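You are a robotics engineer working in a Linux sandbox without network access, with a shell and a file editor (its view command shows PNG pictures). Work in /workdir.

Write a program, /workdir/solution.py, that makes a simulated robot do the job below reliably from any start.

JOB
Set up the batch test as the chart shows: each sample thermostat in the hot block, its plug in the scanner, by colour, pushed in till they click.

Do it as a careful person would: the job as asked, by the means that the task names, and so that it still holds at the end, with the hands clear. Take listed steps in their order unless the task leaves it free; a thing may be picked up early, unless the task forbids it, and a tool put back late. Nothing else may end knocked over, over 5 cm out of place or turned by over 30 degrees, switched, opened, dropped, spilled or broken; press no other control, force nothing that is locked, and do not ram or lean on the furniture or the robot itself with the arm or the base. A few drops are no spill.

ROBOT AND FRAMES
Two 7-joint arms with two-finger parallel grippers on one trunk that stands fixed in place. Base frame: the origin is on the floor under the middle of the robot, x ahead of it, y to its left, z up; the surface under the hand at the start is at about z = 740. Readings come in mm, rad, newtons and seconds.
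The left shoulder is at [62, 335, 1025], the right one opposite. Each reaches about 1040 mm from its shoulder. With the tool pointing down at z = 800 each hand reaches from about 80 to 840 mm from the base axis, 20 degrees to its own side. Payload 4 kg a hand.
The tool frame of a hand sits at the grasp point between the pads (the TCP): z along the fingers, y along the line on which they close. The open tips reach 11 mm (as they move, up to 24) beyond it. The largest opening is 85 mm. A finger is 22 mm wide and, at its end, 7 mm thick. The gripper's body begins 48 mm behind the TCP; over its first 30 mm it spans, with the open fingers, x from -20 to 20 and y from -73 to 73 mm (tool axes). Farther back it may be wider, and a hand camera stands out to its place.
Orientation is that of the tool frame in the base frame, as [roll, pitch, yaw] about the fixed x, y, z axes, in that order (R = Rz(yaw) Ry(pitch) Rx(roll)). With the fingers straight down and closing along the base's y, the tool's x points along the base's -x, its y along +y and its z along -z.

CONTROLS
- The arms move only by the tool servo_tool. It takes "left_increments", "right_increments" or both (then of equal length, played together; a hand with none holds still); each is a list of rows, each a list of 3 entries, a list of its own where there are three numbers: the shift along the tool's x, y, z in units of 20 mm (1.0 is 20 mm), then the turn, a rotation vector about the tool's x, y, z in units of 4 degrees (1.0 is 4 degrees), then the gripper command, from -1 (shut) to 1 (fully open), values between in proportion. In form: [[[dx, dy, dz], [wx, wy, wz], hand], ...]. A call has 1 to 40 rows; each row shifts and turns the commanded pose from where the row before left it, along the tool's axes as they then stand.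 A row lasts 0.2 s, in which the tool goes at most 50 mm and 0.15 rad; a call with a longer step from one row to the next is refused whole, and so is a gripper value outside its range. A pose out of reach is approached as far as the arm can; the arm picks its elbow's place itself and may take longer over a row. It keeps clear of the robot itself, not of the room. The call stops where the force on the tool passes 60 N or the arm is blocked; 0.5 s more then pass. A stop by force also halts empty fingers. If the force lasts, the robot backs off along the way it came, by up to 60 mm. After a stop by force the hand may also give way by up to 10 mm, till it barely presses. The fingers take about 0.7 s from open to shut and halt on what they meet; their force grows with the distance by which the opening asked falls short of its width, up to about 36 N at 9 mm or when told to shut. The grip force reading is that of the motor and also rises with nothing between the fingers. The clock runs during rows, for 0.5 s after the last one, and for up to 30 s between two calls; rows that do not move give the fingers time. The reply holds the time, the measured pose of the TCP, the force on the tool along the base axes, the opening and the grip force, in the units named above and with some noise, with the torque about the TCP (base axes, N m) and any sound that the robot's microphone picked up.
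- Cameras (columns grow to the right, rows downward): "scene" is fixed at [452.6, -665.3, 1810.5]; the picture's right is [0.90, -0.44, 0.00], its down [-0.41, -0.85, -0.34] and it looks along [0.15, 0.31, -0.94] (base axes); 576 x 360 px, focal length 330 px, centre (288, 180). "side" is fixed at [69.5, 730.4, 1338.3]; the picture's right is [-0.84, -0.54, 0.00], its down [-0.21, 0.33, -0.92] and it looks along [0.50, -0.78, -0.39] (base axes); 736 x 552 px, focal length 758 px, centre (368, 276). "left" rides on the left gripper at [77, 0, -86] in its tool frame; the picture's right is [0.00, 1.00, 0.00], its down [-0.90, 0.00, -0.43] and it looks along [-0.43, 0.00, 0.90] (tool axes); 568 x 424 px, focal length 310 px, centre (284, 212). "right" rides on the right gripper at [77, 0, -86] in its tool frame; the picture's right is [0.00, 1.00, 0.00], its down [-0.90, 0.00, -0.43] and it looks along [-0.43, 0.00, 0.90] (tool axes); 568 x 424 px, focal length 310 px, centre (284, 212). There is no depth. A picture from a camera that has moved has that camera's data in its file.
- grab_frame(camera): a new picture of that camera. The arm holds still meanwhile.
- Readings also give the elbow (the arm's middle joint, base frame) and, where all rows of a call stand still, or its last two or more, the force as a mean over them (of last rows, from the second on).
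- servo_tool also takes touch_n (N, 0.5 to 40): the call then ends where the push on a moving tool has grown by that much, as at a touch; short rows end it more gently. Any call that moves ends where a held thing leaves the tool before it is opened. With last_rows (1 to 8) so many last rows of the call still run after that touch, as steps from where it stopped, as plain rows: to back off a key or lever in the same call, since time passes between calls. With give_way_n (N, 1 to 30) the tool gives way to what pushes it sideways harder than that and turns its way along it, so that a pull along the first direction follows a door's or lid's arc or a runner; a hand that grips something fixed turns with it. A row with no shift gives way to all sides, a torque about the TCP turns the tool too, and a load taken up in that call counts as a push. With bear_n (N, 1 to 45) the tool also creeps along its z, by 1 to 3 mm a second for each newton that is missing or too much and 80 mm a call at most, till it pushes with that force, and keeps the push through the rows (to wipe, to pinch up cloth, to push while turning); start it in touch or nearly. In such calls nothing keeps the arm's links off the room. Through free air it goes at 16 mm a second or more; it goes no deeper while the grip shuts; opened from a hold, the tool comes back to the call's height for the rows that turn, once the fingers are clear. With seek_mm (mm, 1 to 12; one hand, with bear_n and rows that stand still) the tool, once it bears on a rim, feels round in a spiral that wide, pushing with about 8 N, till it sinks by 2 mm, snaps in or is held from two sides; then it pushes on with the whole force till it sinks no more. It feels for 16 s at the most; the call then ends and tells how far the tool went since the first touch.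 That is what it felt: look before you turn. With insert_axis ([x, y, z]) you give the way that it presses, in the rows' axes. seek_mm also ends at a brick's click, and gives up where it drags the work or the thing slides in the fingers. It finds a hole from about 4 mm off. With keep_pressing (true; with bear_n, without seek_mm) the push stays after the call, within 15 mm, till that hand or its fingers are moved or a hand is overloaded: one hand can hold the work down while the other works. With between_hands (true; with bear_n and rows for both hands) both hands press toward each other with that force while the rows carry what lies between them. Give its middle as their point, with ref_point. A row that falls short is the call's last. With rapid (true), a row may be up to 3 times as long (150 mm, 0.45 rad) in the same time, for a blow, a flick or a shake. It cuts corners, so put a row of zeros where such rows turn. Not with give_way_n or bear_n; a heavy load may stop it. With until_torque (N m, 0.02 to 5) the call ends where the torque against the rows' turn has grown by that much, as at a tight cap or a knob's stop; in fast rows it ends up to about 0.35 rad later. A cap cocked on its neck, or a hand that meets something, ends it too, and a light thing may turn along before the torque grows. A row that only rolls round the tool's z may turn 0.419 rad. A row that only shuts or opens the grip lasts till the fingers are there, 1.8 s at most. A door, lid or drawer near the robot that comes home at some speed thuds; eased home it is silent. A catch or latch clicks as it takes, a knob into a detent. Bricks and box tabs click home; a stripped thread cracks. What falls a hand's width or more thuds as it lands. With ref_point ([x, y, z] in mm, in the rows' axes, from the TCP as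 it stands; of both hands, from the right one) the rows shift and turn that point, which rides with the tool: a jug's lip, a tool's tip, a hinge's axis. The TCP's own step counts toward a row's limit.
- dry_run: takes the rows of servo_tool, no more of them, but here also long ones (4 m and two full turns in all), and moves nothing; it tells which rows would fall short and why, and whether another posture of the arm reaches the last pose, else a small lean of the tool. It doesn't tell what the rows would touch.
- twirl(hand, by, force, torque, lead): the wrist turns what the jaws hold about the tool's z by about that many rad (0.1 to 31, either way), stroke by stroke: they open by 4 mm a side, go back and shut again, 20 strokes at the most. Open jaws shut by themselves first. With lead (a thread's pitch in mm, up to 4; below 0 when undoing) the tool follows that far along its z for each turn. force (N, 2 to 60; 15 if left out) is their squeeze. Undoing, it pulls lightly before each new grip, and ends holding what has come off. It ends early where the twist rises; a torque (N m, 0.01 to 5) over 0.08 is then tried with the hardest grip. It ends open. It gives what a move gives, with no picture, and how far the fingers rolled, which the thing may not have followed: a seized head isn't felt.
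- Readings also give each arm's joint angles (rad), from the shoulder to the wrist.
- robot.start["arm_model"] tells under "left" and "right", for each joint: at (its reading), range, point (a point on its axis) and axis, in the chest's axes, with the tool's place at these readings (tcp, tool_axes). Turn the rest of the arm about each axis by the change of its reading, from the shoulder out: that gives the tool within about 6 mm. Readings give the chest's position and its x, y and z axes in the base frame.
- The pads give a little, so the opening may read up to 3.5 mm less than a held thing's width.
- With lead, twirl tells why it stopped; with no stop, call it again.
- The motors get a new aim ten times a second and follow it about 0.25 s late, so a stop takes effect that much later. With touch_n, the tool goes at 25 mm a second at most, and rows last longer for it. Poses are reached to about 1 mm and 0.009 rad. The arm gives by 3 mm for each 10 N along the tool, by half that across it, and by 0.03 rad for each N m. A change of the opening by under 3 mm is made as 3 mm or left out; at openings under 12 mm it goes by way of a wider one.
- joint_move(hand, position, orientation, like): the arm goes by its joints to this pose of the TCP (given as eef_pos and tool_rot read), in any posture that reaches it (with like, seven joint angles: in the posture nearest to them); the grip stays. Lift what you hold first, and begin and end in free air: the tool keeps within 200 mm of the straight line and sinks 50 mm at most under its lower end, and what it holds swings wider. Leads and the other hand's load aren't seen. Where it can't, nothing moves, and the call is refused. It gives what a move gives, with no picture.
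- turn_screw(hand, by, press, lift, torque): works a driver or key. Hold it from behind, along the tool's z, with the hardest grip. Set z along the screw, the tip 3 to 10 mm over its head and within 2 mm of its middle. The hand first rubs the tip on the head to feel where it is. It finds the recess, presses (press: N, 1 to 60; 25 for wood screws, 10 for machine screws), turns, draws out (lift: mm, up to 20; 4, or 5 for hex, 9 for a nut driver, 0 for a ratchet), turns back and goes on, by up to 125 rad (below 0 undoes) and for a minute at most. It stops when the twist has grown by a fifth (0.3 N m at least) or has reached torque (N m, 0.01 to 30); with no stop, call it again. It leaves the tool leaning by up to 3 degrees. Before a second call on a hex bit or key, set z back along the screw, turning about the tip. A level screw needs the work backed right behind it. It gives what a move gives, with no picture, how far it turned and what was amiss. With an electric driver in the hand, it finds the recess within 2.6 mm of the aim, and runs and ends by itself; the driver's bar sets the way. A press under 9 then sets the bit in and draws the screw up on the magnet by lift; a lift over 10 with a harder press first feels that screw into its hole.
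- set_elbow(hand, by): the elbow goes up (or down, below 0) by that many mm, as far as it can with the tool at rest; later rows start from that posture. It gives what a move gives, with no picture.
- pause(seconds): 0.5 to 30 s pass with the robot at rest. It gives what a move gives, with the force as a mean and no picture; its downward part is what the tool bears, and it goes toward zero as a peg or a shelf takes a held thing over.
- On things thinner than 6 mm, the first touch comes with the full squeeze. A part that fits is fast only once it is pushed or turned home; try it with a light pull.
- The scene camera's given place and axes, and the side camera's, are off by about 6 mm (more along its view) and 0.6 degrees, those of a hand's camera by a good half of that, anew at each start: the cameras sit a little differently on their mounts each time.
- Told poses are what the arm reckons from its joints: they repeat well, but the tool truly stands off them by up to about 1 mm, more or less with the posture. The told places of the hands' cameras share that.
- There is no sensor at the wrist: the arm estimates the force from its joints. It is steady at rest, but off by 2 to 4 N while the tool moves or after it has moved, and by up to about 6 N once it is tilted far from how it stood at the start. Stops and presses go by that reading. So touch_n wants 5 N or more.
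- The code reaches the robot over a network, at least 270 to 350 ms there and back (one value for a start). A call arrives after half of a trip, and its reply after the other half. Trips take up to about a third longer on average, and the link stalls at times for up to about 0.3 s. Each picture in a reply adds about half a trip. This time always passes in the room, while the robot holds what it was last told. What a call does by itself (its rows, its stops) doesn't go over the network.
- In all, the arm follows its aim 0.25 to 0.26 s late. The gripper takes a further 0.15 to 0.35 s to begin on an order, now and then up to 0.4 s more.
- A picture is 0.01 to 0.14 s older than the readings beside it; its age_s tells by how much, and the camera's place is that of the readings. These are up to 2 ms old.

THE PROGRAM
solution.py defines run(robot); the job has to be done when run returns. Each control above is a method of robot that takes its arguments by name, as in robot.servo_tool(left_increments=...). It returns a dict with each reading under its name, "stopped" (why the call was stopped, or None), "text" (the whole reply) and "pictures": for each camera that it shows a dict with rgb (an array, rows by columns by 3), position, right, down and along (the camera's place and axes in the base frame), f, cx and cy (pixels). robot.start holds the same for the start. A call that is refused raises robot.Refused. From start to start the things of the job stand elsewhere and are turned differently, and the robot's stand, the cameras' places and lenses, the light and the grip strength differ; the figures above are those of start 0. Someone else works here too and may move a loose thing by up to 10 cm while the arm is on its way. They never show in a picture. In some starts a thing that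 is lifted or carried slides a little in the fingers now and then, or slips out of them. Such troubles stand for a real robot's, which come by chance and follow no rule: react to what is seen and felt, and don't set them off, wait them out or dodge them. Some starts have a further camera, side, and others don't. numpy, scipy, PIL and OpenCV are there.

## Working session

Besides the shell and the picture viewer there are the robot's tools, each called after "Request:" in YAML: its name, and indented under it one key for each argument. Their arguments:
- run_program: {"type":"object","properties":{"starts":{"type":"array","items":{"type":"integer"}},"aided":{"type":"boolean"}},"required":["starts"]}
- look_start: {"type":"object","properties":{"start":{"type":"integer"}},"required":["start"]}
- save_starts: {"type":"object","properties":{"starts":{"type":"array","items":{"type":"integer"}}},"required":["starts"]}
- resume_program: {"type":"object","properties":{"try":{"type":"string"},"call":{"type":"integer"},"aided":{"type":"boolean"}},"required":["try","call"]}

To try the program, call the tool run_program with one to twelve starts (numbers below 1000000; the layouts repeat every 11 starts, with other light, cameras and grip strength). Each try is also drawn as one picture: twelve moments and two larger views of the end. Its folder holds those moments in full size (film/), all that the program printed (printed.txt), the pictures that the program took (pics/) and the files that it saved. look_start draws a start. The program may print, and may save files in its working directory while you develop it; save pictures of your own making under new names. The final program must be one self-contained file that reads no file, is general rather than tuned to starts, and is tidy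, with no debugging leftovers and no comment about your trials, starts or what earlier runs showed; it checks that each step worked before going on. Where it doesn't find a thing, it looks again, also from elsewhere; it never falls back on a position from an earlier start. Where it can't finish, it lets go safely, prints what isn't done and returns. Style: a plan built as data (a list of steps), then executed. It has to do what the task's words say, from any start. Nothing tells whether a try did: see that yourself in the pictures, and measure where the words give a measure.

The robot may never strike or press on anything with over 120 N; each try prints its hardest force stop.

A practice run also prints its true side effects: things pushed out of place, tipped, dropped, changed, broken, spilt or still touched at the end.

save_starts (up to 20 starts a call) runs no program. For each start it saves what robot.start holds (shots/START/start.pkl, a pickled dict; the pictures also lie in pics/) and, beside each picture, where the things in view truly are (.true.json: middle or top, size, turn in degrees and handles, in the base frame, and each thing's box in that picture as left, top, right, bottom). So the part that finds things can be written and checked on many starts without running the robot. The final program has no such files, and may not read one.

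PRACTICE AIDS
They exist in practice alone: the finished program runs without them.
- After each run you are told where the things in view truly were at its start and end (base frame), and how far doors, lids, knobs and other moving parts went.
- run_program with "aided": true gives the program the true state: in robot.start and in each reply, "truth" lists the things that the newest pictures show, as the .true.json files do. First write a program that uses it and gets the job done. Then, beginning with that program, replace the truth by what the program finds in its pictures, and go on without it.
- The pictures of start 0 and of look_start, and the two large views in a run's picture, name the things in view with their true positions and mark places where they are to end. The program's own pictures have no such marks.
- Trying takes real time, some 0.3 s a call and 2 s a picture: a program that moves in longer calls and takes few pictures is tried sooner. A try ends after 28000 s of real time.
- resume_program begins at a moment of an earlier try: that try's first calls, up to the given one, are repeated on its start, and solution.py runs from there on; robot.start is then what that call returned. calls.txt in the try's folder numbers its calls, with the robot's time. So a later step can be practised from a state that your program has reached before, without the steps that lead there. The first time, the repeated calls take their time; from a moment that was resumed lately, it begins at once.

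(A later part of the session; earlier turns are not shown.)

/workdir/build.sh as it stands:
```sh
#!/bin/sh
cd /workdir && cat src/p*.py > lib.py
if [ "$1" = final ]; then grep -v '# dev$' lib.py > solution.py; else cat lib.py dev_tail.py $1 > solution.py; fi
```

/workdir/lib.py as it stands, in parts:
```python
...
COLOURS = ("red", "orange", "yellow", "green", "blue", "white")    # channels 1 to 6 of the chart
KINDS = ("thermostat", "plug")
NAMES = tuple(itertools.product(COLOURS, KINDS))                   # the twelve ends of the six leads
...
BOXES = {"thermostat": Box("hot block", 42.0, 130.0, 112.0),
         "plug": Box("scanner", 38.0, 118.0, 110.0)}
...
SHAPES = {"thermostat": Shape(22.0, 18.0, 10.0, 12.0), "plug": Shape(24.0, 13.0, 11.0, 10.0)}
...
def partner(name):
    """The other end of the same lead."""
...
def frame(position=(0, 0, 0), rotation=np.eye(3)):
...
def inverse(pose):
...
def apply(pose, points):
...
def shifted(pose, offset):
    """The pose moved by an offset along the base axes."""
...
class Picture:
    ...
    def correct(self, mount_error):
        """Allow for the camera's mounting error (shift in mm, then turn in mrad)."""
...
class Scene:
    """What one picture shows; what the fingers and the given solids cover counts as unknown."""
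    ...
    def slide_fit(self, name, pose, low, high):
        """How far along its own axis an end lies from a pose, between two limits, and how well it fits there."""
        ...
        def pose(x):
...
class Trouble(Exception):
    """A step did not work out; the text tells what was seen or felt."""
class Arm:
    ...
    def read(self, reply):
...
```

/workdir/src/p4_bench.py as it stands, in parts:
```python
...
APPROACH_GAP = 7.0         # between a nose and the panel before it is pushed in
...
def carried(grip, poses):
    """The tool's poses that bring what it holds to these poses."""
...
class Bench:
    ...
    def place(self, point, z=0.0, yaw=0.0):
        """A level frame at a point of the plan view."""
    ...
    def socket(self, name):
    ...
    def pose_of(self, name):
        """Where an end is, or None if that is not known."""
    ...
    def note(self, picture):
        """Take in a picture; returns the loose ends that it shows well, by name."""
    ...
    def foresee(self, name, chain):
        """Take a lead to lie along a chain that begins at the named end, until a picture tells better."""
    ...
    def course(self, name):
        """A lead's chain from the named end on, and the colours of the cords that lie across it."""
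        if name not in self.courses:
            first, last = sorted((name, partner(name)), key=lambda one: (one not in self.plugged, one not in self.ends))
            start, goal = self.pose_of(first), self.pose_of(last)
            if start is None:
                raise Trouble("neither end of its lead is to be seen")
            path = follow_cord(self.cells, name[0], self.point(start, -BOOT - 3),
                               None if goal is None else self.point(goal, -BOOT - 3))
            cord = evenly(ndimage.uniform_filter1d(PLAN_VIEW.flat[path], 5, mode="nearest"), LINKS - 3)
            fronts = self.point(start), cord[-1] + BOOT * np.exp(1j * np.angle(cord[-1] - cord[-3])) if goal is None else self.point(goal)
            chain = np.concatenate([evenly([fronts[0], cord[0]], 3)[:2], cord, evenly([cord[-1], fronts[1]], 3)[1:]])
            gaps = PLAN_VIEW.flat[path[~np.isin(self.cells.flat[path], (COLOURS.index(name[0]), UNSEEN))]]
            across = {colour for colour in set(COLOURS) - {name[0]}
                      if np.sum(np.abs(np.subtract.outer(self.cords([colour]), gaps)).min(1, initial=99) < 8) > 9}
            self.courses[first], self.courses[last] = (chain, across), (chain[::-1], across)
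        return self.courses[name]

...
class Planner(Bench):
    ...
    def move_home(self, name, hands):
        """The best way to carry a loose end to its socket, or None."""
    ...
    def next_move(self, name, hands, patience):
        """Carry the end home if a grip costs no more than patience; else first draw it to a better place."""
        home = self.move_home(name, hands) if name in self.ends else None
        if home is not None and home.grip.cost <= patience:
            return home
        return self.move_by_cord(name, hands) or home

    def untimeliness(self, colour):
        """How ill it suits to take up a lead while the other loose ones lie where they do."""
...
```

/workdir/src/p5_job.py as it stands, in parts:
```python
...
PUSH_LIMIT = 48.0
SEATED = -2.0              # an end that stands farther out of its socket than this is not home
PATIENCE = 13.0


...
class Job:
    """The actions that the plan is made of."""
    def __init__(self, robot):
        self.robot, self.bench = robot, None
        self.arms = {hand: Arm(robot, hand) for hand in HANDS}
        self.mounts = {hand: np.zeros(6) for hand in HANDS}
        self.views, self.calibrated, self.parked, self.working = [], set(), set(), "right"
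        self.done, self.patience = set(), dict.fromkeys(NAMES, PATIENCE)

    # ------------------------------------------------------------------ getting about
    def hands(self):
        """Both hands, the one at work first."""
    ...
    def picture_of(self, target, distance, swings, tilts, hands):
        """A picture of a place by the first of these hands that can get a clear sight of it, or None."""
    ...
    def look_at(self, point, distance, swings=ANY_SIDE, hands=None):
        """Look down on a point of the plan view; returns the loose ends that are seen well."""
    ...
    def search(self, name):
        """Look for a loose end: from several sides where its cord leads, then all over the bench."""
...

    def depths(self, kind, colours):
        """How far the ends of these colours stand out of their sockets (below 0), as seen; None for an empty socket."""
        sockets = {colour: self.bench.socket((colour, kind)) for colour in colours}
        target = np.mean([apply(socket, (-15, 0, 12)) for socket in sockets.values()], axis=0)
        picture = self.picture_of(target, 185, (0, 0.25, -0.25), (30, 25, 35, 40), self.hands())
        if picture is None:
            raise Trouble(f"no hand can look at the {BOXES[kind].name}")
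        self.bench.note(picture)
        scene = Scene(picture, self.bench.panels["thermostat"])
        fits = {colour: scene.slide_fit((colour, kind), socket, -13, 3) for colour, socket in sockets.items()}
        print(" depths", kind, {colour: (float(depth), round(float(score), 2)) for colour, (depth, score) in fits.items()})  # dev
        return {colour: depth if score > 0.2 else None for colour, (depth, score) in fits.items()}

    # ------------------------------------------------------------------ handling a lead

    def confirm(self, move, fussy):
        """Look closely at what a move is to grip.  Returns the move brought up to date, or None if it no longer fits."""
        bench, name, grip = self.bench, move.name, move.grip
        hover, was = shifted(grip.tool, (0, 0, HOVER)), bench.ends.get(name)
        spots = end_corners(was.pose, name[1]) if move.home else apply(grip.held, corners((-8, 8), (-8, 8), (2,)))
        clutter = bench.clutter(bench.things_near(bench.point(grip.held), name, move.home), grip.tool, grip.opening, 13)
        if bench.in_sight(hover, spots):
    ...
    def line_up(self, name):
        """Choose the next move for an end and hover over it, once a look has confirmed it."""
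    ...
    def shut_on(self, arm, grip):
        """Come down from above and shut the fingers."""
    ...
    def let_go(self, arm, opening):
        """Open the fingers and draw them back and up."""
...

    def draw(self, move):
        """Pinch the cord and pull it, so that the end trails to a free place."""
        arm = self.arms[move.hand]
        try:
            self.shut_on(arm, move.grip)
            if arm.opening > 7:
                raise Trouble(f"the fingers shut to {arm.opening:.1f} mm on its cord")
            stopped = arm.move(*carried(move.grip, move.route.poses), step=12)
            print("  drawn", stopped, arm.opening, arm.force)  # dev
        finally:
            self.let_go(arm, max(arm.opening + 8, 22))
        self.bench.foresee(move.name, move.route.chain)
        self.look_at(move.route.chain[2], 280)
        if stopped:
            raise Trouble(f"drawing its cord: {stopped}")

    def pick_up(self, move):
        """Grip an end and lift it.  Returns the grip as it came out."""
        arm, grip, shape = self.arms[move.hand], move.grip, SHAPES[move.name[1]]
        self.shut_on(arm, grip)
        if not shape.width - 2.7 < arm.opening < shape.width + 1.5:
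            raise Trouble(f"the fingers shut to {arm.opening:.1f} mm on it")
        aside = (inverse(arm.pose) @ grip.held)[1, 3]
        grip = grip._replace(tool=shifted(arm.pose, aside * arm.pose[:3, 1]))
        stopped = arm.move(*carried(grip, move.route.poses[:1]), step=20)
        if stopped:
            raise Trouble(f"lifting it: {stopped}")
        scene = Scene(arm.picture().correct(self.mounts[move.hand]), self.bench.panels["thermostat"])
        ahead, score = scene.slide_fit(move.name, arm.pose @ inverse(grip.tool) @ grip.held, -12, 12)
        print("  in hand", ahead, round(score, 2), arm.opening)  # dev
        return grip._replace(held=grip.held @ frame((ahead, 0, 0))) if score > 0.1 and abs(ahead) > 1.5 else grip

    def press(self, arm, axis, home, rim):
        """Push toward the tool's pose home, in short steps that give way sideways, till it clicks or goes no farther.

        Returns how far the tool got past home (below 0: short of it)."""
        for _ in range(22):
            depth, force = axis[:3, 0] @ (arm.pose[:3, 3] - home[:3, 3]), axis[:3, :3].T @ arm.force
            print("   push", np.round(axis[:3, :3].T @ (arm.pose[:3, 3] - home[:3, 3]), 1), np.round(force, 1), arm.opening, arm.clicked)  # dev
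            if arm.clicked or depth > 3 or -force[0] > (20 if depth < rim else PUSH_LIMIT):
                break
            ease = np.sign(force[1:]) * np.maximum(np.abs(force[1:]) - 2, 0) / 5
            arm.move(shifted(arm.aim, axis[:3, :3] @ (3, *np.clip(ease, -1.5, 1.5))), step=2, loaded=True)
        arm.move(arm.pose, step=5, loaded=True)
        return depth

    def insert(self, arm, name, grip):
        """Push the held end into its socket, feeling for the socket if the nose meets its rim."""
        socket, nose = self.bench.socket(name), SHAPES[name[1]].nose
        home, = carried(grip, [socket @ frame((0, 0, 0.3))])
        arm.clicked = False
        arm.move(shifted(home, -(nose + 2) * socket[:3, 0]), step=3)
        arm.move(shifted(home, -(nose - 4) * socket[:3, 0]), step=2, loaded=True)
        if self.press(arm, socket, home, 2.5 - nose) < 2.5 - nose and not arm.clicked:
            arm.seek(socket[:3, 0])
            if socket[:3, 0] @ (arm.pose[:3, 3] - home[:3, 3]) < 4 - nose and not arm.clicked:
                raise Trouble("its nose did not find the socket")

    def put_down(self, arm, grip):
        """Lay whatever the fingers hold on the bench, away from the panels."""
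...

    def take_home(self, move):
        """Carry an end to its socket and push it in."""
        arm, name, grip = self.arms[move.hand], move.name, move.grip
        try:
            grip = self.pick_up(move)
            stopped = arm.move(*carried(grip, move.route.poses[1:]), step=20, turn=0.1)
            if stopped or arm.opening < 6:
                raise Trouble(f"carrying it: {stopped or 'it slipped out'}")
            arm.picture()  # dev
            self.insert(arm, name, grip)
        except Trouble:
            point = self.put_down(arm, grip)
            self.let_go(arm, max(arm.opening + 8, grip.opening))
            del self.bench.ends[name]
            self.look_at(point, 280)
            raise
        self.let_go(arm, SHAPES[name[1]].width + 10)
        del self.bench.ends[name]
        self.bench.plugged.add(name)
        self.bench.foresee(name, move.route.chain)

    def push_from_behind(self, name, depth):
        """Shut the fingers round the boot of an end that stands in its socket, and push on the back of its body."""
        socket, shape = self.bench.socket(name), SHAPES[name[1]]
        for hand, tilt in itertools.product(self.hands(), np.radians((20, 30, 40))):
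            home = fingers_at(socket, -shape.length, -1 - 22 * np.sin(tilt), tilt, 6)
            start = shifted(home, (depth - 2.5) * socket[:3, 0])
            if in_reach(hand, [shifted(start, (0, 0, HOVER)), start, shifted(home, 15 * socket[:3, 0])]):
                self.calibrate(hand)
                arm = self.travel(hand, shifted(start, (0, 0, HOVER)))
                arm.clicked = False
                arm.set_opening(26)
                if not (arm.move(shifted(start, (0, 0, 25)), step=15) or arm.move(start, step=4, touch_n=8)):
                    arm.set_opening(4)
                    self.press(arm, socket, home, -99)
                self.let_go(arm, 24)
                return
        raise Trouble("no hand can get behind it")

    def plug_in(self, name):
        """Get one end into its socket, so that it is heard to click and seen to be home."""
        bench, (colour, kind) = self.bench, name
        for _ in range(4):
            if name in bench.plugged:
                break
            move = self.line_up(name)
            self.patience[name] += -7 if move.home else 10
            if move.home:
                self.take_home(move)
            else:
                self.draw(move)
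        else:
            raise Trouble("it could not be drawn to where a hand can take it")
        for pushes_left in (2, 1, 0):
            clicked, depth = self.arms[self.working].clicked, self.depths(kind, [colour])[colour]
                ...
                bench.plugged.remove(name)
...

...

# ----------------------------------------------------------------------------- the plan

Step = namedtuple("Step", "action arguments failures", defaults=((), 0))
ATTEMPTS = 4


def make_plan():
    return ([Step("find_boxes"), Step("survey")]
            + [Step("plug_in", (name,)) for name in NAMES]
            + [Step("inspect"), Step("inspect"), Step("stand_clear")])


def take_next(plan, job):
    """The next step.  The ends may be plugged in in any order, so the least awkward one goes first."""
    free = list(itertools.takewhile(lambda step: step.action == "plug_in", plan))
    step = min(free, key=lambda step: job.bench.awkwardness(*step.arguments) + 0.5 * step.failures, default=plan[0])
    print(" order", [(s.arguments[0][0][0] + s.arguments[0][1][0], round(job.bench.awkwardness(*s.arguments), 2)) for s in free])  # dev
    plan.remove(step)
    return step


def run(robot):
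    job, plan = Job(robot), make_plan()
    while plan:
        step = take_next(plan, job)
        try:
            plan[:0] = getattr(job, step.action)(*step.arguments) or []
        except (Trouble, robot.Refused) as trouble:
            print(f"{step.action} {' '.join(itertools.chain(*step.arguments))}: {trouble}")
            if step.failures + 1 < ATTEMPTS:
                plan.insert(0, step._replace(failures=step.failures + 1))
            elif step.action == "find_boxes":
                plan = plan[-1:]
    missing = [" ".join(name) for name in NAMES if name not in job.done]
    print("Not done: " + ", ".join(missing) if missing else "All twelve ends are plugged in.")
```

```bash
cd /workdir && python - <<'EOF'
s=open('src/p5_job.py').read()
s=s.replace('''SEATED = -2.0              # an end that stands farther out of its socket than this is not home
PATIENCE = 13.0
''','''SEATED = -2.5              # an end that stands farther out of its socket than this is not home
PATIENCE = 13.0            # the highest cost of a grip that is tried before the end is drawn to a better place
''')
s=s.replace('''        self.done, self.patience = set(), dict.fromkeys(NAMES, PATIENCE)
''','''        self.pushed_home, self.done, self.patience = set(), set(), dict.fromkeys(NAMES, PATIENCE)
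''')
a=s.index('    def depths(self'); b=s.index('    # ------------------------------------------------------------------ handling a lead')
s=s[:a]+'''    def depths(self, kind, colours, swings=(0, 0.25, -0.25)):
        """How far the ends of these colours stand out of their sockets (below 0); None for an empty socket."""
        sockets = {colour: self.bench.socket((colour, kind)) for colour in colours}
        target = np.mean([apply(socket, (-15, 0, 12)) for socket in sockets.values()], axis=0)
        picture = self.picture_of(target, 185, swings, (30, 25, 35, 40), self.hands())
        if picture is None:
            raise Trouble(f"no hand can look at the {BOXES[kind].name}")
        self.bench.note(picture)
        scene = Scene(picture, self.bench.panels["thermostat"])
        fits = {colour: scene.slide_fit((colour, kind), socket, -13, 3) for colour, socket in sockets.items()}
        print(" depths", kind, {colour: (float(depth), round(float(score), 2)) for colour, (depth, score) in fits.items()})  # dev
        return {colour: depth if score > 0.13 else None for colour, (depth, score) in fits.items()}

    def depth(self, name):
        """The same for one end; a bad result is checked from another side."""
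        for swings in ((0, 0.25, -0.25), (0.4, -0.4, 0)):
            depth = self.depths(name[1], name[:1], swings)[name[0]]
            if depth is not None and depth > SEATED:
                break
        return depth

'''+s[b:]

a=s.index('    def draw(self, move)'); b=s.index('    def press(self')
s=s[:a]+'''    def draw(self, move):
        """Pinch the cord and pull it, so that the end trails to a free place."""
        arm = self.arms[move.hand]
        self.patience[move.name] += 10
        try:
            self.shut_on(arm, move.grip)
            if arm.opening > 7:
                raise Trouble(f"the fingers shut to {arm.opening:.1f} mm on its cord")
            stopped = arm.move(*carried(move.grip, move.route.poses), step=12)
            print("  drawn", stopped, arm.opening, arm.force)  # dev
        finally:
            self.let_go(arm, max(arm.opening + 8, 22))
        self.bench.foresee(move.name, move.route.chain)
        self.look_at(move.route.chain[2], 280)
        if stopped:
            raise Trouble(f"drawing its cord: {stopped}")

    def pick_up(self, arm, name, grip):
        """Grip an end by its body.  Returns the grip as it came out."""
        self.shut_on(arm, grip)
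        if not -2.7 < arm.opening - SHAPES[name[1]].width < 1.5:
            raise Trouble(f"the fingers shut to {arm.opening:.1f} mm on it")
        aside = (inverse(arm.pose) @ grip.held)[1, 3]
        return grip._replace(tool=shifted(arm.pose, aside * arm.pose[:3, 1]))

    def carry(self, arm, name, grip, poses):
        """Lead a held end through poses, then look whether it has slid.  Returns the grip as it is now."""
        for part in (poses[:1], poses[1:]):
            stopped = arm.move(*carried(grip, part), step=20, turn=0.1)
            if stopped or arm.opening < 6:
                raise Trouble(f"carrying it: {stopped or 'it slipped out'}")
        scene = Scene(arm.picture().correct(self.mounts[arm.hand]), self.bench.panels["thermostat"])
        ahead, score = scene.slide_fit(name, arm.pose @ inverse(grip.tool) @ grip.held, -12, 12)
        print("  in hand", ahead, round(score, 2), arm.opening, arm.force)  # dev
        return grip._replace(held=grip.held @ frame((ahead, 0, 0))) if score > 0.1 and abs(ahead) > 1.5 else grip

'''+s[b:]

s=s.replace('''        arm.clicked = False
        arm.move(shifted(home, -(nose + 2) * socket[:3, 0]), step=3)
''','''        stopped = arm.move(shifted(home, -(nose + APPROACH_GAP) * socket[:3, 0]), step=10)
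        if stopped:
            raise Trouble(f"bringing it before its socket: {stopped}")
        arm.clicked = False
        arm.move(shifted(home, -(nose + 2) * socket[:3, 0]), step=3)
''')

a=s.index('    def take_home(self'); b=s.index('    def push_from_behind')
s=s[:a]+'''    def take_home(self, move):
        """Carry an end to its socket and push it in."""
        arm, name, grip = self.arms[move.hand], move.name, move.grip
        self.patience[name] -= 7
        try:
            grip = self.pick_up(arm, name, grip)
            grip = self.carry(arm, name, grip, move.route.poses[:-1])
            self.insert(arm, name, grip)
        except Trouble:
            point = self.put_down(arm, grip)
            self.let_go(arm, max(arm.opening + 8, grip.opening))
            del self.bench.ends[name]
            self.look_at(point, 280)
            raise
        if arm.clicked:
            self.pushed_home.add(name)
        self.let_go(arm, SHAPES[name[1]].width + 10)
        del self.bench.ends[name]
        self.bench.plugged.add(name)
        self.bench.foresee(name, move.route.chain)

'''+s[b:]
s=s.replace('''                    self.press(arm, socket, home, -99)
''','''                    self.press(arm, socket, home, -99)
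                    if arm.clicked:
                        self.pushed_home.add(name)
''')
a=s.index('    def plug_in(self'); b=s.index('# ----------------------------------------------------------------------------- the plan')
s=s[:a]+'''    # ------------------------------------------------------------------ the steps for a lead

    def connect(self, colour):
        """Size up a lead; returns the steps that free its ends or plug them in, in the better order."""
        names = [(colour, kind) for kind in KINDS]
        for name in names:
            self.search(name)
        moves = [self.bench.next_move(name, self.hands(), self.patience[name]) for name in names]
        moves = sorted(filter(None, moves), key=self.bench.awkwardness)
        for move in moves:
            if not move.home and self.patience[move.name] < PATIENCE + 30:
                return [Step("free", (move.name,)), Step("connect", (colour,))]
        first = moves[0].name if moves else names[0]
        return [Step("plug_in", (first,)), Step("plug_in", (partner(first),))]

    def free(self, name):
        """Draw an end to a better place, if a closer look bears out that it needs it."""
        move = self.line_up(name)
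        if move.home:
            self.patience[name] += 10
        else:
            self.draw(move)

    def plug_in(self, name):
        """Get one end into its socket, so that it is heard to click and seen to be home."""
        for _ in range(4):
            if name not in self.bench.plugged:
                move = self.line_up(name)
                (self.take_home if move.home else self.draw)(move)
        if name not in self.bench.plugged:
            raise Trouble("it could not be drawn to where a hand can take it")
        for pushes_left in (2, 1, 0):
            depth = self.depth(name)
            if depth is None:
                self.bench.plugged.remove(name)
                self.pushed_home.discard(name)
                raise Trouble("it did not stay in its socket")
            if name in self.pushed_home and depth > SEATED:
                self.done.add(name)
                return
            if pushes_left:
                self.push_from_behind(name, depth)
        raise Trouble("it does not click")

    def inspect(self):
        """See that every end is home; returns the steps that put the others right."""
        for kind in KINDS:
            for colour, depth in self.depths(kind, COLOURS).items():
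                if (colour, kind) in self.done and (depth is None or depth < SEATED):
                    print("INSPECT", colour, kind, depth)  # dev
                    self.done.remove((colour, kind))
        return [Step("plug_in", (name,)) for name in NAMES if name not in self.done]


'''+s[b:]
a=s.index('Step = namedtuple')
s=s[:a]+'''Step = namedtuple("Step", "action arguments failures", defaults=((), 0))
ATTEMPTS = 3


def make_plan():
    return ([Step("find_boxes"), Step("survey")]
            + [Step("connect", (colour,)) for colour in COLOURS]
            + [Step("inspect"), Step("inspect"), Step("stand_clear")])


def take_next(plan, job):
    """The next step.  The leads may be connected in any order, so the one that suits best goes first."""
    leads = list(itertools.takewhile(lambda step: step.action == "connect", plan))
    step = min(leads, key=lambda step: job.bench.untimeliness(*step.arguments), default=plan[0])
    print(" order", step, [(s.arguments[0][0], round(float(job.bench.untimeliness(*s.arguments)), 2)) for s in leads])  # dev
    plan.remove(step)
    return step


def run(robot):
    job, plan = Job(robot), make_plan()
    while plan:
        step = take_next(plan, job)
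        try:
            plan[:0] = getattr(job, step.action)(*step.arguments) or []
        except (Trouble, robot.Refused) as trouble:
            print(f"{step.action} {' '.join(np.ravel(step.arguments))}: {trouble}")
            if step.failures + 1 < ATTEMPTS:
                plan.insert(0, step._replace(failures=step.failures + 1))
            elif step.action == "find_boxes":
                plan = plan[-1:]
    missing = [" ".join(name) for name in NAMES if name not in job.done]
    print("Not done: " + ", ".join(missing) if missing else "All twelve ends are plugged in.")
'''
# free: a failed attempt must also wear down the wish to draw
s=s.replace('''        move = self.line_up(name)
        if move.home:
            self.patience[name] += 10
        else:
            self.draw(move)
''','''        self.draws[name] += 1
        move = self.line_up(name)
        if not move.home:
            self.draw(move)
''')
s=s.replace("if not move.home and self.patience[move.name] < PATIENCE + 30:","if not move.home and self.draws[move.name] < 3:")
s=s.replace('''        self.pushed_home, self.done, self.patience = set(), set(), dict.fromkeys(NAMES, PATIENCE)
''','''        self.patience, self.draws = dict.fromkeys(NAMES, PATIENCE), dict.fromkeys(NAMES, 0)
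        self.pushed_home, self.done = set(), set()
''')
open('src/p5_job.py','w').write(s)
s=open('src/p4_bench.py').read()
s=s.replace('''        home = self.move_home(name, hands) if name in self.ends else None
''','''        if name not in self.ends and self.pose_of(partner(name)) is None:
            return None
        home = self.move_home(name, hands) if name in self.ends else None
''')
s=s.replace('''            if start is None:
                raise Trouble("neither end of its lead is to be seen")
''','')
open('src/p4_bench.py','w').write(s)
EOF
./build.sh && python -c "import solution"
```

```text
(no output)
```

Request:
run_program:
  starts: [4,8]

```text
start 4: the program ran to its end; ended at 800 s after 509 calls; force stops 0; side effects: none; picture: runs/010_start4/film.png
truly, at the start (base frame, mm): red test lead middle [732.0, 305.0, 742.0]; red sample thermostat middle [830.0, 346.0, 745.0], turned -58.0 degrees; red test plug middle [852.0, 308.0, 745.0], turned -58.0 degrees; orange test lead middle [645.0, 6.0, 742.0]; orange sample thermostat middle [634.0, 228.0, 745.0], turned 0.0 degrees; orange test plug middle [660.0, -217.0, 745.0], turned -177.0 degrees; yellow test lead middle [624.0, 479.0, 742.0]; yellow sample thermostat middle [739.0, 477.0, 745.0], turned -102.0 degrees; yellow test plug middle [728.0, 435.0, 745.0], turned -102.0 degrees; green test lead middle [595.0, -422.0, 742.0]; green sample thermostat middle [706.0, -382.0, 745.0], turned -81.0 degrees; green test plug middle [711.0, -425.0, 745.0], turned -81.0 degrees; blue test lead middle [639.0, 7.0, 742.0]; blue sample thermostat middle [684.0, 229.0, 745.0], turned -12.0 degrees; blue test plug middle [591.0, -213.0, 745.0], turned 168.0 degrees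; white test lead middle [663.0, -303.0, 742.0]
truly, at the end (base frame, mm): red test lead middle [644.0, 116.0, 758.0]; red sample thermostat middle [720.0, 260.0, 785.0], turned -90.0 degrees; red test plug middle [718.0, -30.0, 785.0], turned -90.0 degrees; orange test lead middle [642.0, 88.0, 755.0]; orange sample thermostat middle [720.0, 217.0, 785.0], turned -90.0 degrees; orange test plug middle [718.0, -68.0, 785.0], turned -90.0 degrees; yellow test lead middle [663.0, 33.0, 764.0]; yellow sample thermostat middle [720.0, 176.0, 785.0], turned -90.0 degrees; yellow test plug middle [718.0, -106.0, 785.0], turned -90.0 degrees; green test lead middle [659.0, 0.0, 763.0]; green sample thermostat middle [720.0, 134.0, 785.0], turned -90.0 degrees; green test plug middle [718.0, -144.0, 785.0], turned -90.0 degrees; blue test lead middle [651.0, -15.0, 754.0]; blue sample thermostat middle [720.0, 92.0, 785.0], turned -91.0 degrees; blue test plug middle [717.0, -183.0, 785.0], turned -89.0 degrees; white test lead middle [664.0, -80.0, 762.0]
free orange plug: drawing its cord: stopped in row 22 (right hand): the arm was blocked; the commanded pose is
plug_in white thermostat: the fingers shut to 27.2 mm on it
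INSPECT blue thermostat -3.75
All twelve ends are plugged in.

start 8: the program ran to its end; ended at 3544 s after 2188 calls; force stops 1, the hardest at 67 N; side effects: none; picture: runs/010_start8/film.png
truly, at the start (base frame, mm): red test lead middle [741.0, -212.0, 742.0]; red sample thermostat middle [842.0, -258.0, 745.0], turned -110.0 degrees; red test plug middle [825.0, -298.0, 745.0], turned -110.0 degrees; orange test lead middle [484.0, -419.0, 742.0]; orange sample thermostat middle [652.0, -271.0, 745.0], turned -46.0 degrees; orange test plug middle [330.0, -584.0, 745.0], turned 132.0 degrees; yellow test lead middle [946.0, -138.0, 742.0]; yellow sample thermostat middle [982.0, -247.0, 745.0], turned -172.0 degrees; yellow test plug middle [939.0, -251.0, 745.0], turned -172.0 degrees; green test lead middle [160.0, -622.0, 742.0]; green sample thermostat middle [258.0, -689.0, 745.0], turned -135.0 degrees; green test plug middle [226.0, -718.0, 745.0], turned -135.0 degrees; blue test lead middle [533.0, -371.0, 742.0]; blue sample thermostat middle [659.0, -185.0, 745.0], turned -35.0 degrees; blue test plug middle [408.0, -557.0, 745.0], turned 146.0 degrees; white test lead middle [275.0, -582.0, 742.0]
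truly, at the end (base frame, mm): red test lead middle [598.0, -347.0, 753.0]; red sample thermostat middle [782.0, -261.0, 745.0], turned -68.0 degrees; red test plug middle [521.0, -493.0, 785.0], turned -135.0 degrees; orange test lead middle [538.0, -395.0, 754.0]; orange sample thermostat middle [699.0, -319.0, 785.0], turned -135.0 degrees; orange test plug middle [495.0, -520.0, 785.0], turned -135.0 degrees; yellow test lead middle [560.0, -217.0, 725.0]; yellow sample thermostat middle [669.0, -349.0, 785.0], turned -134.0 degrees; yellow test plug middle [522.0, -165.0, 574.0], turned 123.0 degrees; green test lead middle [501.0, -435.0, 770.0]; green sample thermostat middle [639.0, -379.0, 785.0], turned -135.0 degrees; green test plug middle [441.0, -574.0, 785.0], turned -135.0 degrees; blue test lead middle [471.0, -432.0, 754.0]; blue sample thermostat middle [610.0, -408.0, 785.0], turned -135.0 degrees; blue test plug middle [414.0, -601.0, 785.0], turned -135.0 degrees; white test lead middle [240.0, -540.0, 727.0]
plug_in red thermostat: no hand can get at it
plug_in yellow plug: it does not stay in sight and in reach
plug_in yellow plug: it does not stay in sight and in reach
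plug_in yellow plug: it does not stay in sight and in reach
plug_in white thermostat: it is nowhere to be seen
plug_in white thermostat: it is nowhere to be seen
plug_in white thermostat: it is nowhere to be seen
Not done: red thermostat, yellow plug, white thermostat
```

```bash
cd /workdir; grep -v '^   push' runs/010_start4/dev.txt | grep -v 'picture .* find_boxes\|picture .* survey' | cut -c1-230
```

```text
 order Step(action='find_boxes', arguments=(), failures=0) []
   .1 joint_move left find_boxes/stand_clear/park/swing_to 8.9 [329.8, 600.5, 1060.0] 85.2 [-0.756, 0.178, 0.044, 1.616, -0.009, 1.346, 0.403] None None
   .2 joint_move right find_boxes/stand_clear/park/swing_to 15.9 [330.0, -600.3, 1059.9] 85.2 [-0.78, 0.18, 0.014, 1.614, -0.005, 1.347, 0.394] None None
 calibration right {'thermostat': 34, 'plug': 47} 0.21 [ 1.5  3.6  1.2  4.3 -1.4  2.4] [array([724.28, 154.31, 739.81,  -0.27]), array([ 724.48, -125.47,  739.81,   -0.28])]
 order Step(action='survey', arguments=(), failures=0) []
 calibration left {'thermostat': 69, 'plug': 47} 0.26 [ 2.5  2.8 -0.1  9.1  0.7 -2. ] [array([724.54, 154.12, 739.85,  -0.47]), array([ 724.61, -125.59,  739.85,   -0.48])]
 order Step(action='connect', arguments=('blue',), failures=0) [('r', -0.07), ('o', -3.92), ('y', 1.28), ('g', 0.28), ('b', -7.09), ('w', 2.05)]
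 order Step(action='plug_in', arguments=(('blue', 'thermostat'),), failures=0) []
  ('blue', 'thermostat') plan left home (-31+73j) heading 37 tilt 20 opening 60 cost 7.3 route 0.08 [-47.+78.j -70.+78.j -70.-63.j -50.-63.j] z 62
   .61 dry_run fly left hand would fall short: row 3, 4, 5 (row 3: joint 7 at its end (1 is at the shoulder); short by 39.0 mm and 0.122 rad; another posture of the arm reaches the last pose)
   .63 joint_move left plug_in/line_up/confirm/picture_from/travel/fly/swing_to 109.4 [676.6, 214.1, 889.7] 85.2 [0.543, 0.77, 0.407, 1.337, 0.002, 0.86, -0.918] None None
   .65 picture left plug_in/line_up/confirm/picture_from None
   .74 picture left plug_in/take_home/carry/picture None
  in hand -3.25 0.6 18.0 [-0.5  0.5  1.8]
   .82 servo_tool left plug_in/take_home/insert/press/move 137.8 [705.7, 91.0, 809.1] 18.0 [-12.3, 1.3, 3.9] None snap
   .88 picture left plug_in/depth/depths/picture_of None
 depths thermostat {'blue': (0.75, 0.59)}
 order Step(action='plug_in', arguments=(('blue', 'plug'),), failures=0) []
  ('blue', 'plug') plan right home (-127-353j) heading -103 tilt 20 opening 27 cost 0.0 route 0.00 [-68.-337.j -48.-337.j] z 62
   .93 picture right plug_in/line_up/confirm/picture_from None
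  ('blue', 'plug') plan right home (-132-373j) heading -102 tilt 20 opening 27 cost 0.0 route 0.00 [-68.-337.j -48.-337.j] z 62
   .96 picture right plug_in/line_up/confirm/picture_from None
   .105 picture right plug_in/take_home/carry/picture None
  in hand -1.0 0.49 13.3 [ 0.3 -2.1 -0.4]
   .113 servo_tool right plug_in/take_home/insert/press/move 185.7 [704.0, -181.8, 807.4] 13.3 [-16.0, -2.1, 3.1] None snap
   .119 picture right plug_in/depth/depths/picture_of None
 depths plug {'blue': (0.25, 0.52)}
 order Step(action='connect', arguments=('orange',), failures=0) [('r', -0.83), ('o', -7.92), ('y', 0.72), ('g', 0.2), ('w', 1.5)]
 order Step(action='free', arguments=(('orange', 'plug'),), failures=0) []
  ('orange', 'plug') plan right DRAW (-61-184j) heading -71 tilt 10 opening 24 cost 1.0 route 2.41 [-190.-24.j] z 22
   .122 picture right free/line_up/confirm/picture_from None
   .129 servo_tool right free/draw/move 219.1 [585.1, 82.9, 776.8] 1.2 [5.2, -11.9, 1.6] stopped in row 22 (right hand): the arm was blocked; the commanded pose is now the measured one None
  drawn stopped in row 22 (right hand): the arm was blocked; the commanded pose is now the measured one 1.2 [  5.2 -11.9   1.6]
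   .134 picture right free/draw/look_at/picture_of None
free orange plug: drawing its cord: stopped in row 22 (right hand): the arm was blocked; the commanded pose is now the measured one
 order Step(action='free', arguments=(('orange', 'plug'),), failures=1) []
  ('orange', 'plug') plan right home (-82-256j) heading -50 tilt 20 opening 27 cost 0.0 route 0.06 [-68.-223.j -48.-223.j] z 62
   .137 picture right free/line_up/confirm/picture_from None
 order Step(action='connect', arguments=('orange',), failures=0) [('o', -7.93), ('r', -0.66), ('y', 1.76), ('g', 0.5), ('w', 0.02)]
 order Step(action='plug_in', arguments=(('orange', 'plug'),), failures=0) []
  ('orange', 'plug') plan right home (-81-255j) heading -48 tilt 20 opening 27 cost 0.0 route 0.07 [-68.-223.j -48.-223.j] z 62
   .142 picture right plug_in/line_up/confirm/picture_from None
   .151 picture right plug_in/take_home/carry/picture None
  in hand -0.25 0.48 13.3 [ 0.4 -1.7 -1.3]
   .158 servo_tool right plug_in/take_home/insert/press/move 261.6 [703.1, -67.9, 807.3] 12.8 [-13.4, -1.9, 2.2] None snap
   .164 picture right plug_in/depth/depths/picture_of None
 depths plug {'orange': (-0.75, 0.51)}
 order Step(action='plug_in', arguments=(('orange', 'thermostat'),), failures=0) []
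  ('orange', 'thermostat') plan left home (-90+56j) heading 78 tilt 20 opening 32 cost 0.0 route 0.00 [-70.+63.j -50.+63.j] z 62
   .169 picture left plug_in/line_up/confirm/picture_from None
  ('orange', 'thermostat') plan left home (-91+78j) heading 88 tilt 20 opening 32 cost 0.0 route 0.00 [-70.+63.j -50.+63.j] z 62
   .172 picture left plug_in/line_up/confirm/picture_from None
   .181 picture left plug_in/take_home/carry/picture None
  in hand -0.25 0.55 18.0 [-2.6  1.1  0.7]
   .191 servo_tool left plug_in/take_home/insert/press/move 310.6 [703.9, 216.7, 808.6] 18.0 [-22.4, 1.5, 6.5] None snap
   .197 picture left plug_in/depth/depths/picture_of None
 depths thermostat {'orange': (0.0, 0.46)}
 order Step(action='connect', arguments=('red',), failures=0) [('r', -1.48), ('y', 0.13), ('g', 0.1), ('w', 0.02)]
 order Step(action='free', arguments=(('red', 'plug'),), failures=0) []
  ('red', 'plug') plan left DRAW (-60+127j) heading -17 tilt 10 opening 24 cost 0.6 route 2.81 [-215.-33.j] z 22
   .200 picture left free/line_up/confirm/picture_from None
  drawn None 0.9 [-1.5 -0.4  1. ]
   .212 picture left free/draw/look_at/picture_of None
 order Step(action='connect', arguments=('red',), failures=0) [('r', -7.87), ('y', 0.46), ('g', 0.1), ('w', 0.02)]
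 order Step(action='plug_in', arguments=(('red', 'plug'),), failures=0) []
  ('red', 'plug') plan left home (-60+87j) heading 50 tilt 20 opening 21 cost 6.5 route 0.13 [ -75. +63.j -120.  -8.j -118.-185.j  -48.-185.j] z 62
   .215 picture left plug_in/line_up/confirm/picture_from None
  ('red', 'plug') plan left home (-61+87j) heading 51 tilt 20 opening 21 cost 9.0 route 0.05 [ -76. +63.j -120.  -8.j -118.-185.j  -48.-185.j] z 62
   .218 picture left plug_in/line_up/confirm/picture_from None
   .227 picture left plug_in/take_home/carry/picture None
  in hand -0.5 0.48 13.3 [-1.5  0.6  2.3]
   .235 servo_tool left plug_in/take_home/insert/press/move 383.4 [702.9, -31.4, 810.8] 13.3 [-17.7, 2.4, 3.9] None snap
   .241 picture left plug_in/depth/depths/picture_of None
 depths plug {'red': (-0.75, 0.47)}
 order Step(action='plug_in', arguments=(('red', 'thermostat'),), failures=0) []
  ('red', 'thermostat') plan left home (-71+103j) heading 64 tilt 20 opening 32 cost 0.0 route 0.00 [-70.+105.j -50.+105.j] z 62
   .244 picture left plug_in/line_up/confirm/picture_from None
  ('red', 'thermostat') plan left home (-62+115j) heading 55 tilt 20 opening 32 cost 0.0 route 0.00 [-70.+105.j -50.+105.j] z 62
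   .247 picture left plug_in/line_up/confirm/picture_from None
   .256 picture left plug_in/take_home/carry/picture None
  in hand -0.25 0.52 18.0 [-1.3  0.3  1.1]
   .265 servo_tool left plug_in/take_home/insert/press/move 424.1 [704.3, 259.0, 808.6] 18.0 [-18.3, 1.3, 4.3] None snap
   .271 picture left plug_in/depth/depths/picture_of None
 depths thermostat {'red': (-0.25, 0.53)}
 order Step(action='connect', arguments=('white',), failures=0) [('y', 0.13), ('g', 0.1), ('w', 0.02)]
 order Step(action='plug_in', arguments=(('white', 'plug'),), failures=0) []
  ('white', 'plug') plan right home (59-481j) heading -2 tilt 20 opening 27 cost 0.0 route 0.02 [ 27.-486.j -70.-501.j -68.-375.j -48.-375.j] z 130
   .276 picture right plug_in/line_up/confirm/picture_from None
   .285 picture right plug_in/take_home/carry/picture None
  in hand -0.25 0.18 12.8 [ 0.3 -0.6 -0.3]
   .292 servo_tool right plug_in/take_home/insert/press/move 467.1 [702.3, -219.8, 806.8] 12.8 [-11.8, -1.0, 2.8] None snap
   .298 picture right plug_in/depth/depths/picture_of None
 depths plug {'white': (0.5, 0.66)}
 order Step(action='plug_in', arguments=(('white', 'thermostat'),), failures=0) []
  ('white', 'thermostat') plan right home (53-425j) heading 55 tilt 20 opening 66 cost 11.1 route 0.00 [  14.-441.j -120.-456.j -120.-105.j  -50.-105.j] z 130
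   .299 dry_run fly right hand would fall short: row 3, 4, 5 (row 3: joint 7 at its end (1 is at the shoulder); short by 25.0 mm and 0.227 rad; another posture of the arm reaches the last pose)
   .301 joint_move right plug_in/line_up/confirm/picture_from/travel/fly/swing_to 483.0 [721.0, -288.6, 890.1] 85.2 [-0.248, 0.874, -0.368, 1.133, -0.016, 0.97, 0.988] None None
   .303 picture right plug_in/line_up/confirm/picture_from None
   .314 picture right plug_in/take_home/look_at/picture_of None
plug_in white thermostat: the fingers shut to 27.2 mm on it
 order Step(action='plug_in', arguments=(('white', 'thermostat'),), failures=1) []
  ('white', 'thermostat') plan right DRAW (-29-440j) heading -7 tilt 10 opening 24 cost 0.5 route 1.06 [-155.-520.j] z 22
   .317 picture right plug_in/line_up/confirm/picture_from None
  drawn None 1.2 [ 1.1 -0.3  0.5]
   .329 picture right plug_in/draw/look_at/picture_of None
  ('white', 'thermostat') plan right home (-76-491j) heading 27 tilt 20 opening 32 cost 0.0 route 0.00 [ -87.-457.j -120.-356.j -120.-105.j  -50.-105.j] z 62
   .332 picture right plug_in/line_up/confirm/picture_from None
   .341 picture right plug_in/take_home/carry/picture None
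  in hand -0.25 0.48 18.0 [ 0.3 -0.6  0.1]
   .349 servo_tool right plug_in/take_home/insert/press/move 554.4 [702.3, 50.2, 806.8] 18.0 [-11.2, -2.7, 1.5] None snap
   .355 picture right plug_in/depth/depths/picture_of None
 depths thermostat {'white': (0.75, 0.69)}
 order Step(action='connect', arguments=('green',), failures=0) [('y', 0.13), ('g', 0.09)]
 order Step(action='plug_in', arguments=(('green', 'plug'),), failures=0) []
  ('green', 'plug') plan right home (-3-579j) heading 8 tilt 20 opening 27 cost 0.0 route 0.09 [-21.-584.j -75.-599.j -73.-299.j -48.-299.j] z 62
   .358 picture right plug_in/line_up/confirm/picture_from None
   .367 picture right plug_in/take_home/carry/picture None
  in hand 0.25 0.46 12.8 [ 0.5 -1.7 -0.4]
   .375 servo_tool right plug_in/take_home/insert/press/move 594.0 [703.2, -144.0, 807.4] 12.8 [-19.7, -2.1, 3.6] None snap
   .381 picture right plug_in/depth/depths/picture_of None
 depths plug {'green': (-0.5, 0.52)}
 order Step(action='plug_in', arguments=(('green', 'thermostat'),), failures=0) []
  ('green', 'thermostat') plan right home (-22-538j) heading 9 tilt 20 opening 32 cost 0.0 route 0.00 [ -46.-543.j -120.-558.j -120. -21.j  -50. -21.j] z 62
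   .384 picture right plug_in/line_up/confirm/picture_from None
  ('green', 'thermostat') plan right home (-11-536j) heading -28 tilt 20 opening 32 cost 0.0 route 0.00 [ -39.-541.j -120.-556.j -120. -21.j  -50. -21.j] z 62
   .387 picture right plug_in/line_up/confirm/picture_from None
   .396 picture right plug_in/take_home/carry/picture None
  in hand -0.5 0.5 18.0 [-1.  -0.7 -1.6]
   .405 servo_tool right plug_in/take_home/insert/press/move 640.1 [703.1, 134.4, 807.7] 18.0 [-19.1, -5.7, 2.3] None snap
   .411 picture right plug_in/depth/depths/picture_of None
 depths thermostat {'green': (0.25, 0.51)}
 order Step(action='connect', arguments=('yellow',), failures=0) [('y', 0.13)]
 order Step(action='plug_in', arguments=(('yellow', 'thermostat'),), failures=0) []
  ('yellow', 'thermostat') plan left home (17+321j) heading -10 tilt 20 opening 32 cost 0.0 route 0.13 [ -6.+326.j -75.+341.j -75. +21.j -50. +21.j] z 130
   .416 picture left plug_in/line_up/confirm/picture_from None
   .425 picture left plug_in/take_home/carry/picture None
  in hand -0.25 0.59 18.0 [-1.8  1.2  0.4]
   .433 servo_tool left plug_in/take_home/insert/press/move 686.9 [703.0, 174.8, 808.5] 18.0 [-16.0, 1.7, 5.0] None snap
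   .439 picture left plug_in/depth/depths/picture_of None
 depths thermostat {'yellow': (0.0, 0.45)}
 order Step(action='plug_in', arguments=(('yellow', 'plug'),), failures=0) []
  ('yellow', 'plug') plan left home (-15+284j) heading -13 tilt 20 opening 27 cost 0.0 route 0.00 [ -41.+289.j -120.+304.j -118.-261.j  -48.-261.j] z 62
   .442 picture left plug_in/line_up/confirm/picture_from None
  ('yellow', 'plug') plan left home (1+283j) heading 53 tilt 20 opening 27 cost 0.0 route 0.00 [ -30.+288.j -120.+303.j -118.-261.j  -48.-261.j] z 130
   .445 picture left plug_in/line_up/confirm/picture_from None
   .455 picture left plug_in/take_home/carry/picture None
  in hand 0.0 0.46 12.8 [-2.8 -0.2  1.8]
   .461 servo_tool left plug_in/take_home/insert/press/move 731.8 [702.6, -107.0, 807.4] 12.8 [-10.8, 0.5, 5.4] None snap
   .467 picture left plug_in/depth/depths/picture_of None
 depths plug {'yellow': (-0.5, 0.42)}
 order Step(action='inspect', arguments=(), failures=0) []
   .470 picture left inspect/depths/picture_of/picture_from None
 depths thermostat {'red': (0.0, 0.52), 'orange': (0.25, 0.44), 'yellow': (-0.25, 0.41), 'green': (0.0, 0.45), 'blue': (-3.75, 0.54), 'white': (0.25, 0.61)}
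INSPECT blue thermostat -3.75
   .473 picture left inspect/depths/picture_of/picture_from None
 depths plug {'red': (-0.75, 0.32), 'orange': (-0.75, 0.34), 'yellow': (-0.5, 0.39), 'green': (0.0, 0.41), 'blue': (-1.5, 0.29), 'white': (-0.75, 0.45)}
 order Step(action='plug_in', arguments=(('blue', 'thermostat'),), failures=0) []
   .476 picture left plug_in/depth/depths/picture_of None
 depths thermostat {'blue': (-3.0, 0.62)}
   .479 picture left plug_in/depth/depths/picture_of None
 depths thermostat {'blue': (-3.25, 0.61)}
   .501 picture left plug_in/depth/depths/picture_of None
 depths thermostat {'blue': (0.25, 0.6)}
 order Step(action='inspect', arguments=(), failures=0) []
   .504 picture left inspect/depths/picture_of/picture_from None
 depths thermostat {'red': (0.25, 0.52), 'orange': (0.25, 0.44), 'yellow': (0.25, 0.43), 'green': (0.5, 0.46), 'blue': (0.0, 0.49), 'white': (0.75, 0.63)}
   .507 picture left inspect/depths/picture_of/picture_from None
 depths plug {'red': (0.0, 0.32), 'orange': (-0.5, 0.35), 'yellow': (-0.25, 0.41), 'green': (-0.25, 0.43), 'blue': (-1.25, 0.36), 'white': (-0.5, 0.48)}
 order Step(action='stand_clear', arguments=(), failures=0) []
All twelve ends are plugged in.
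```

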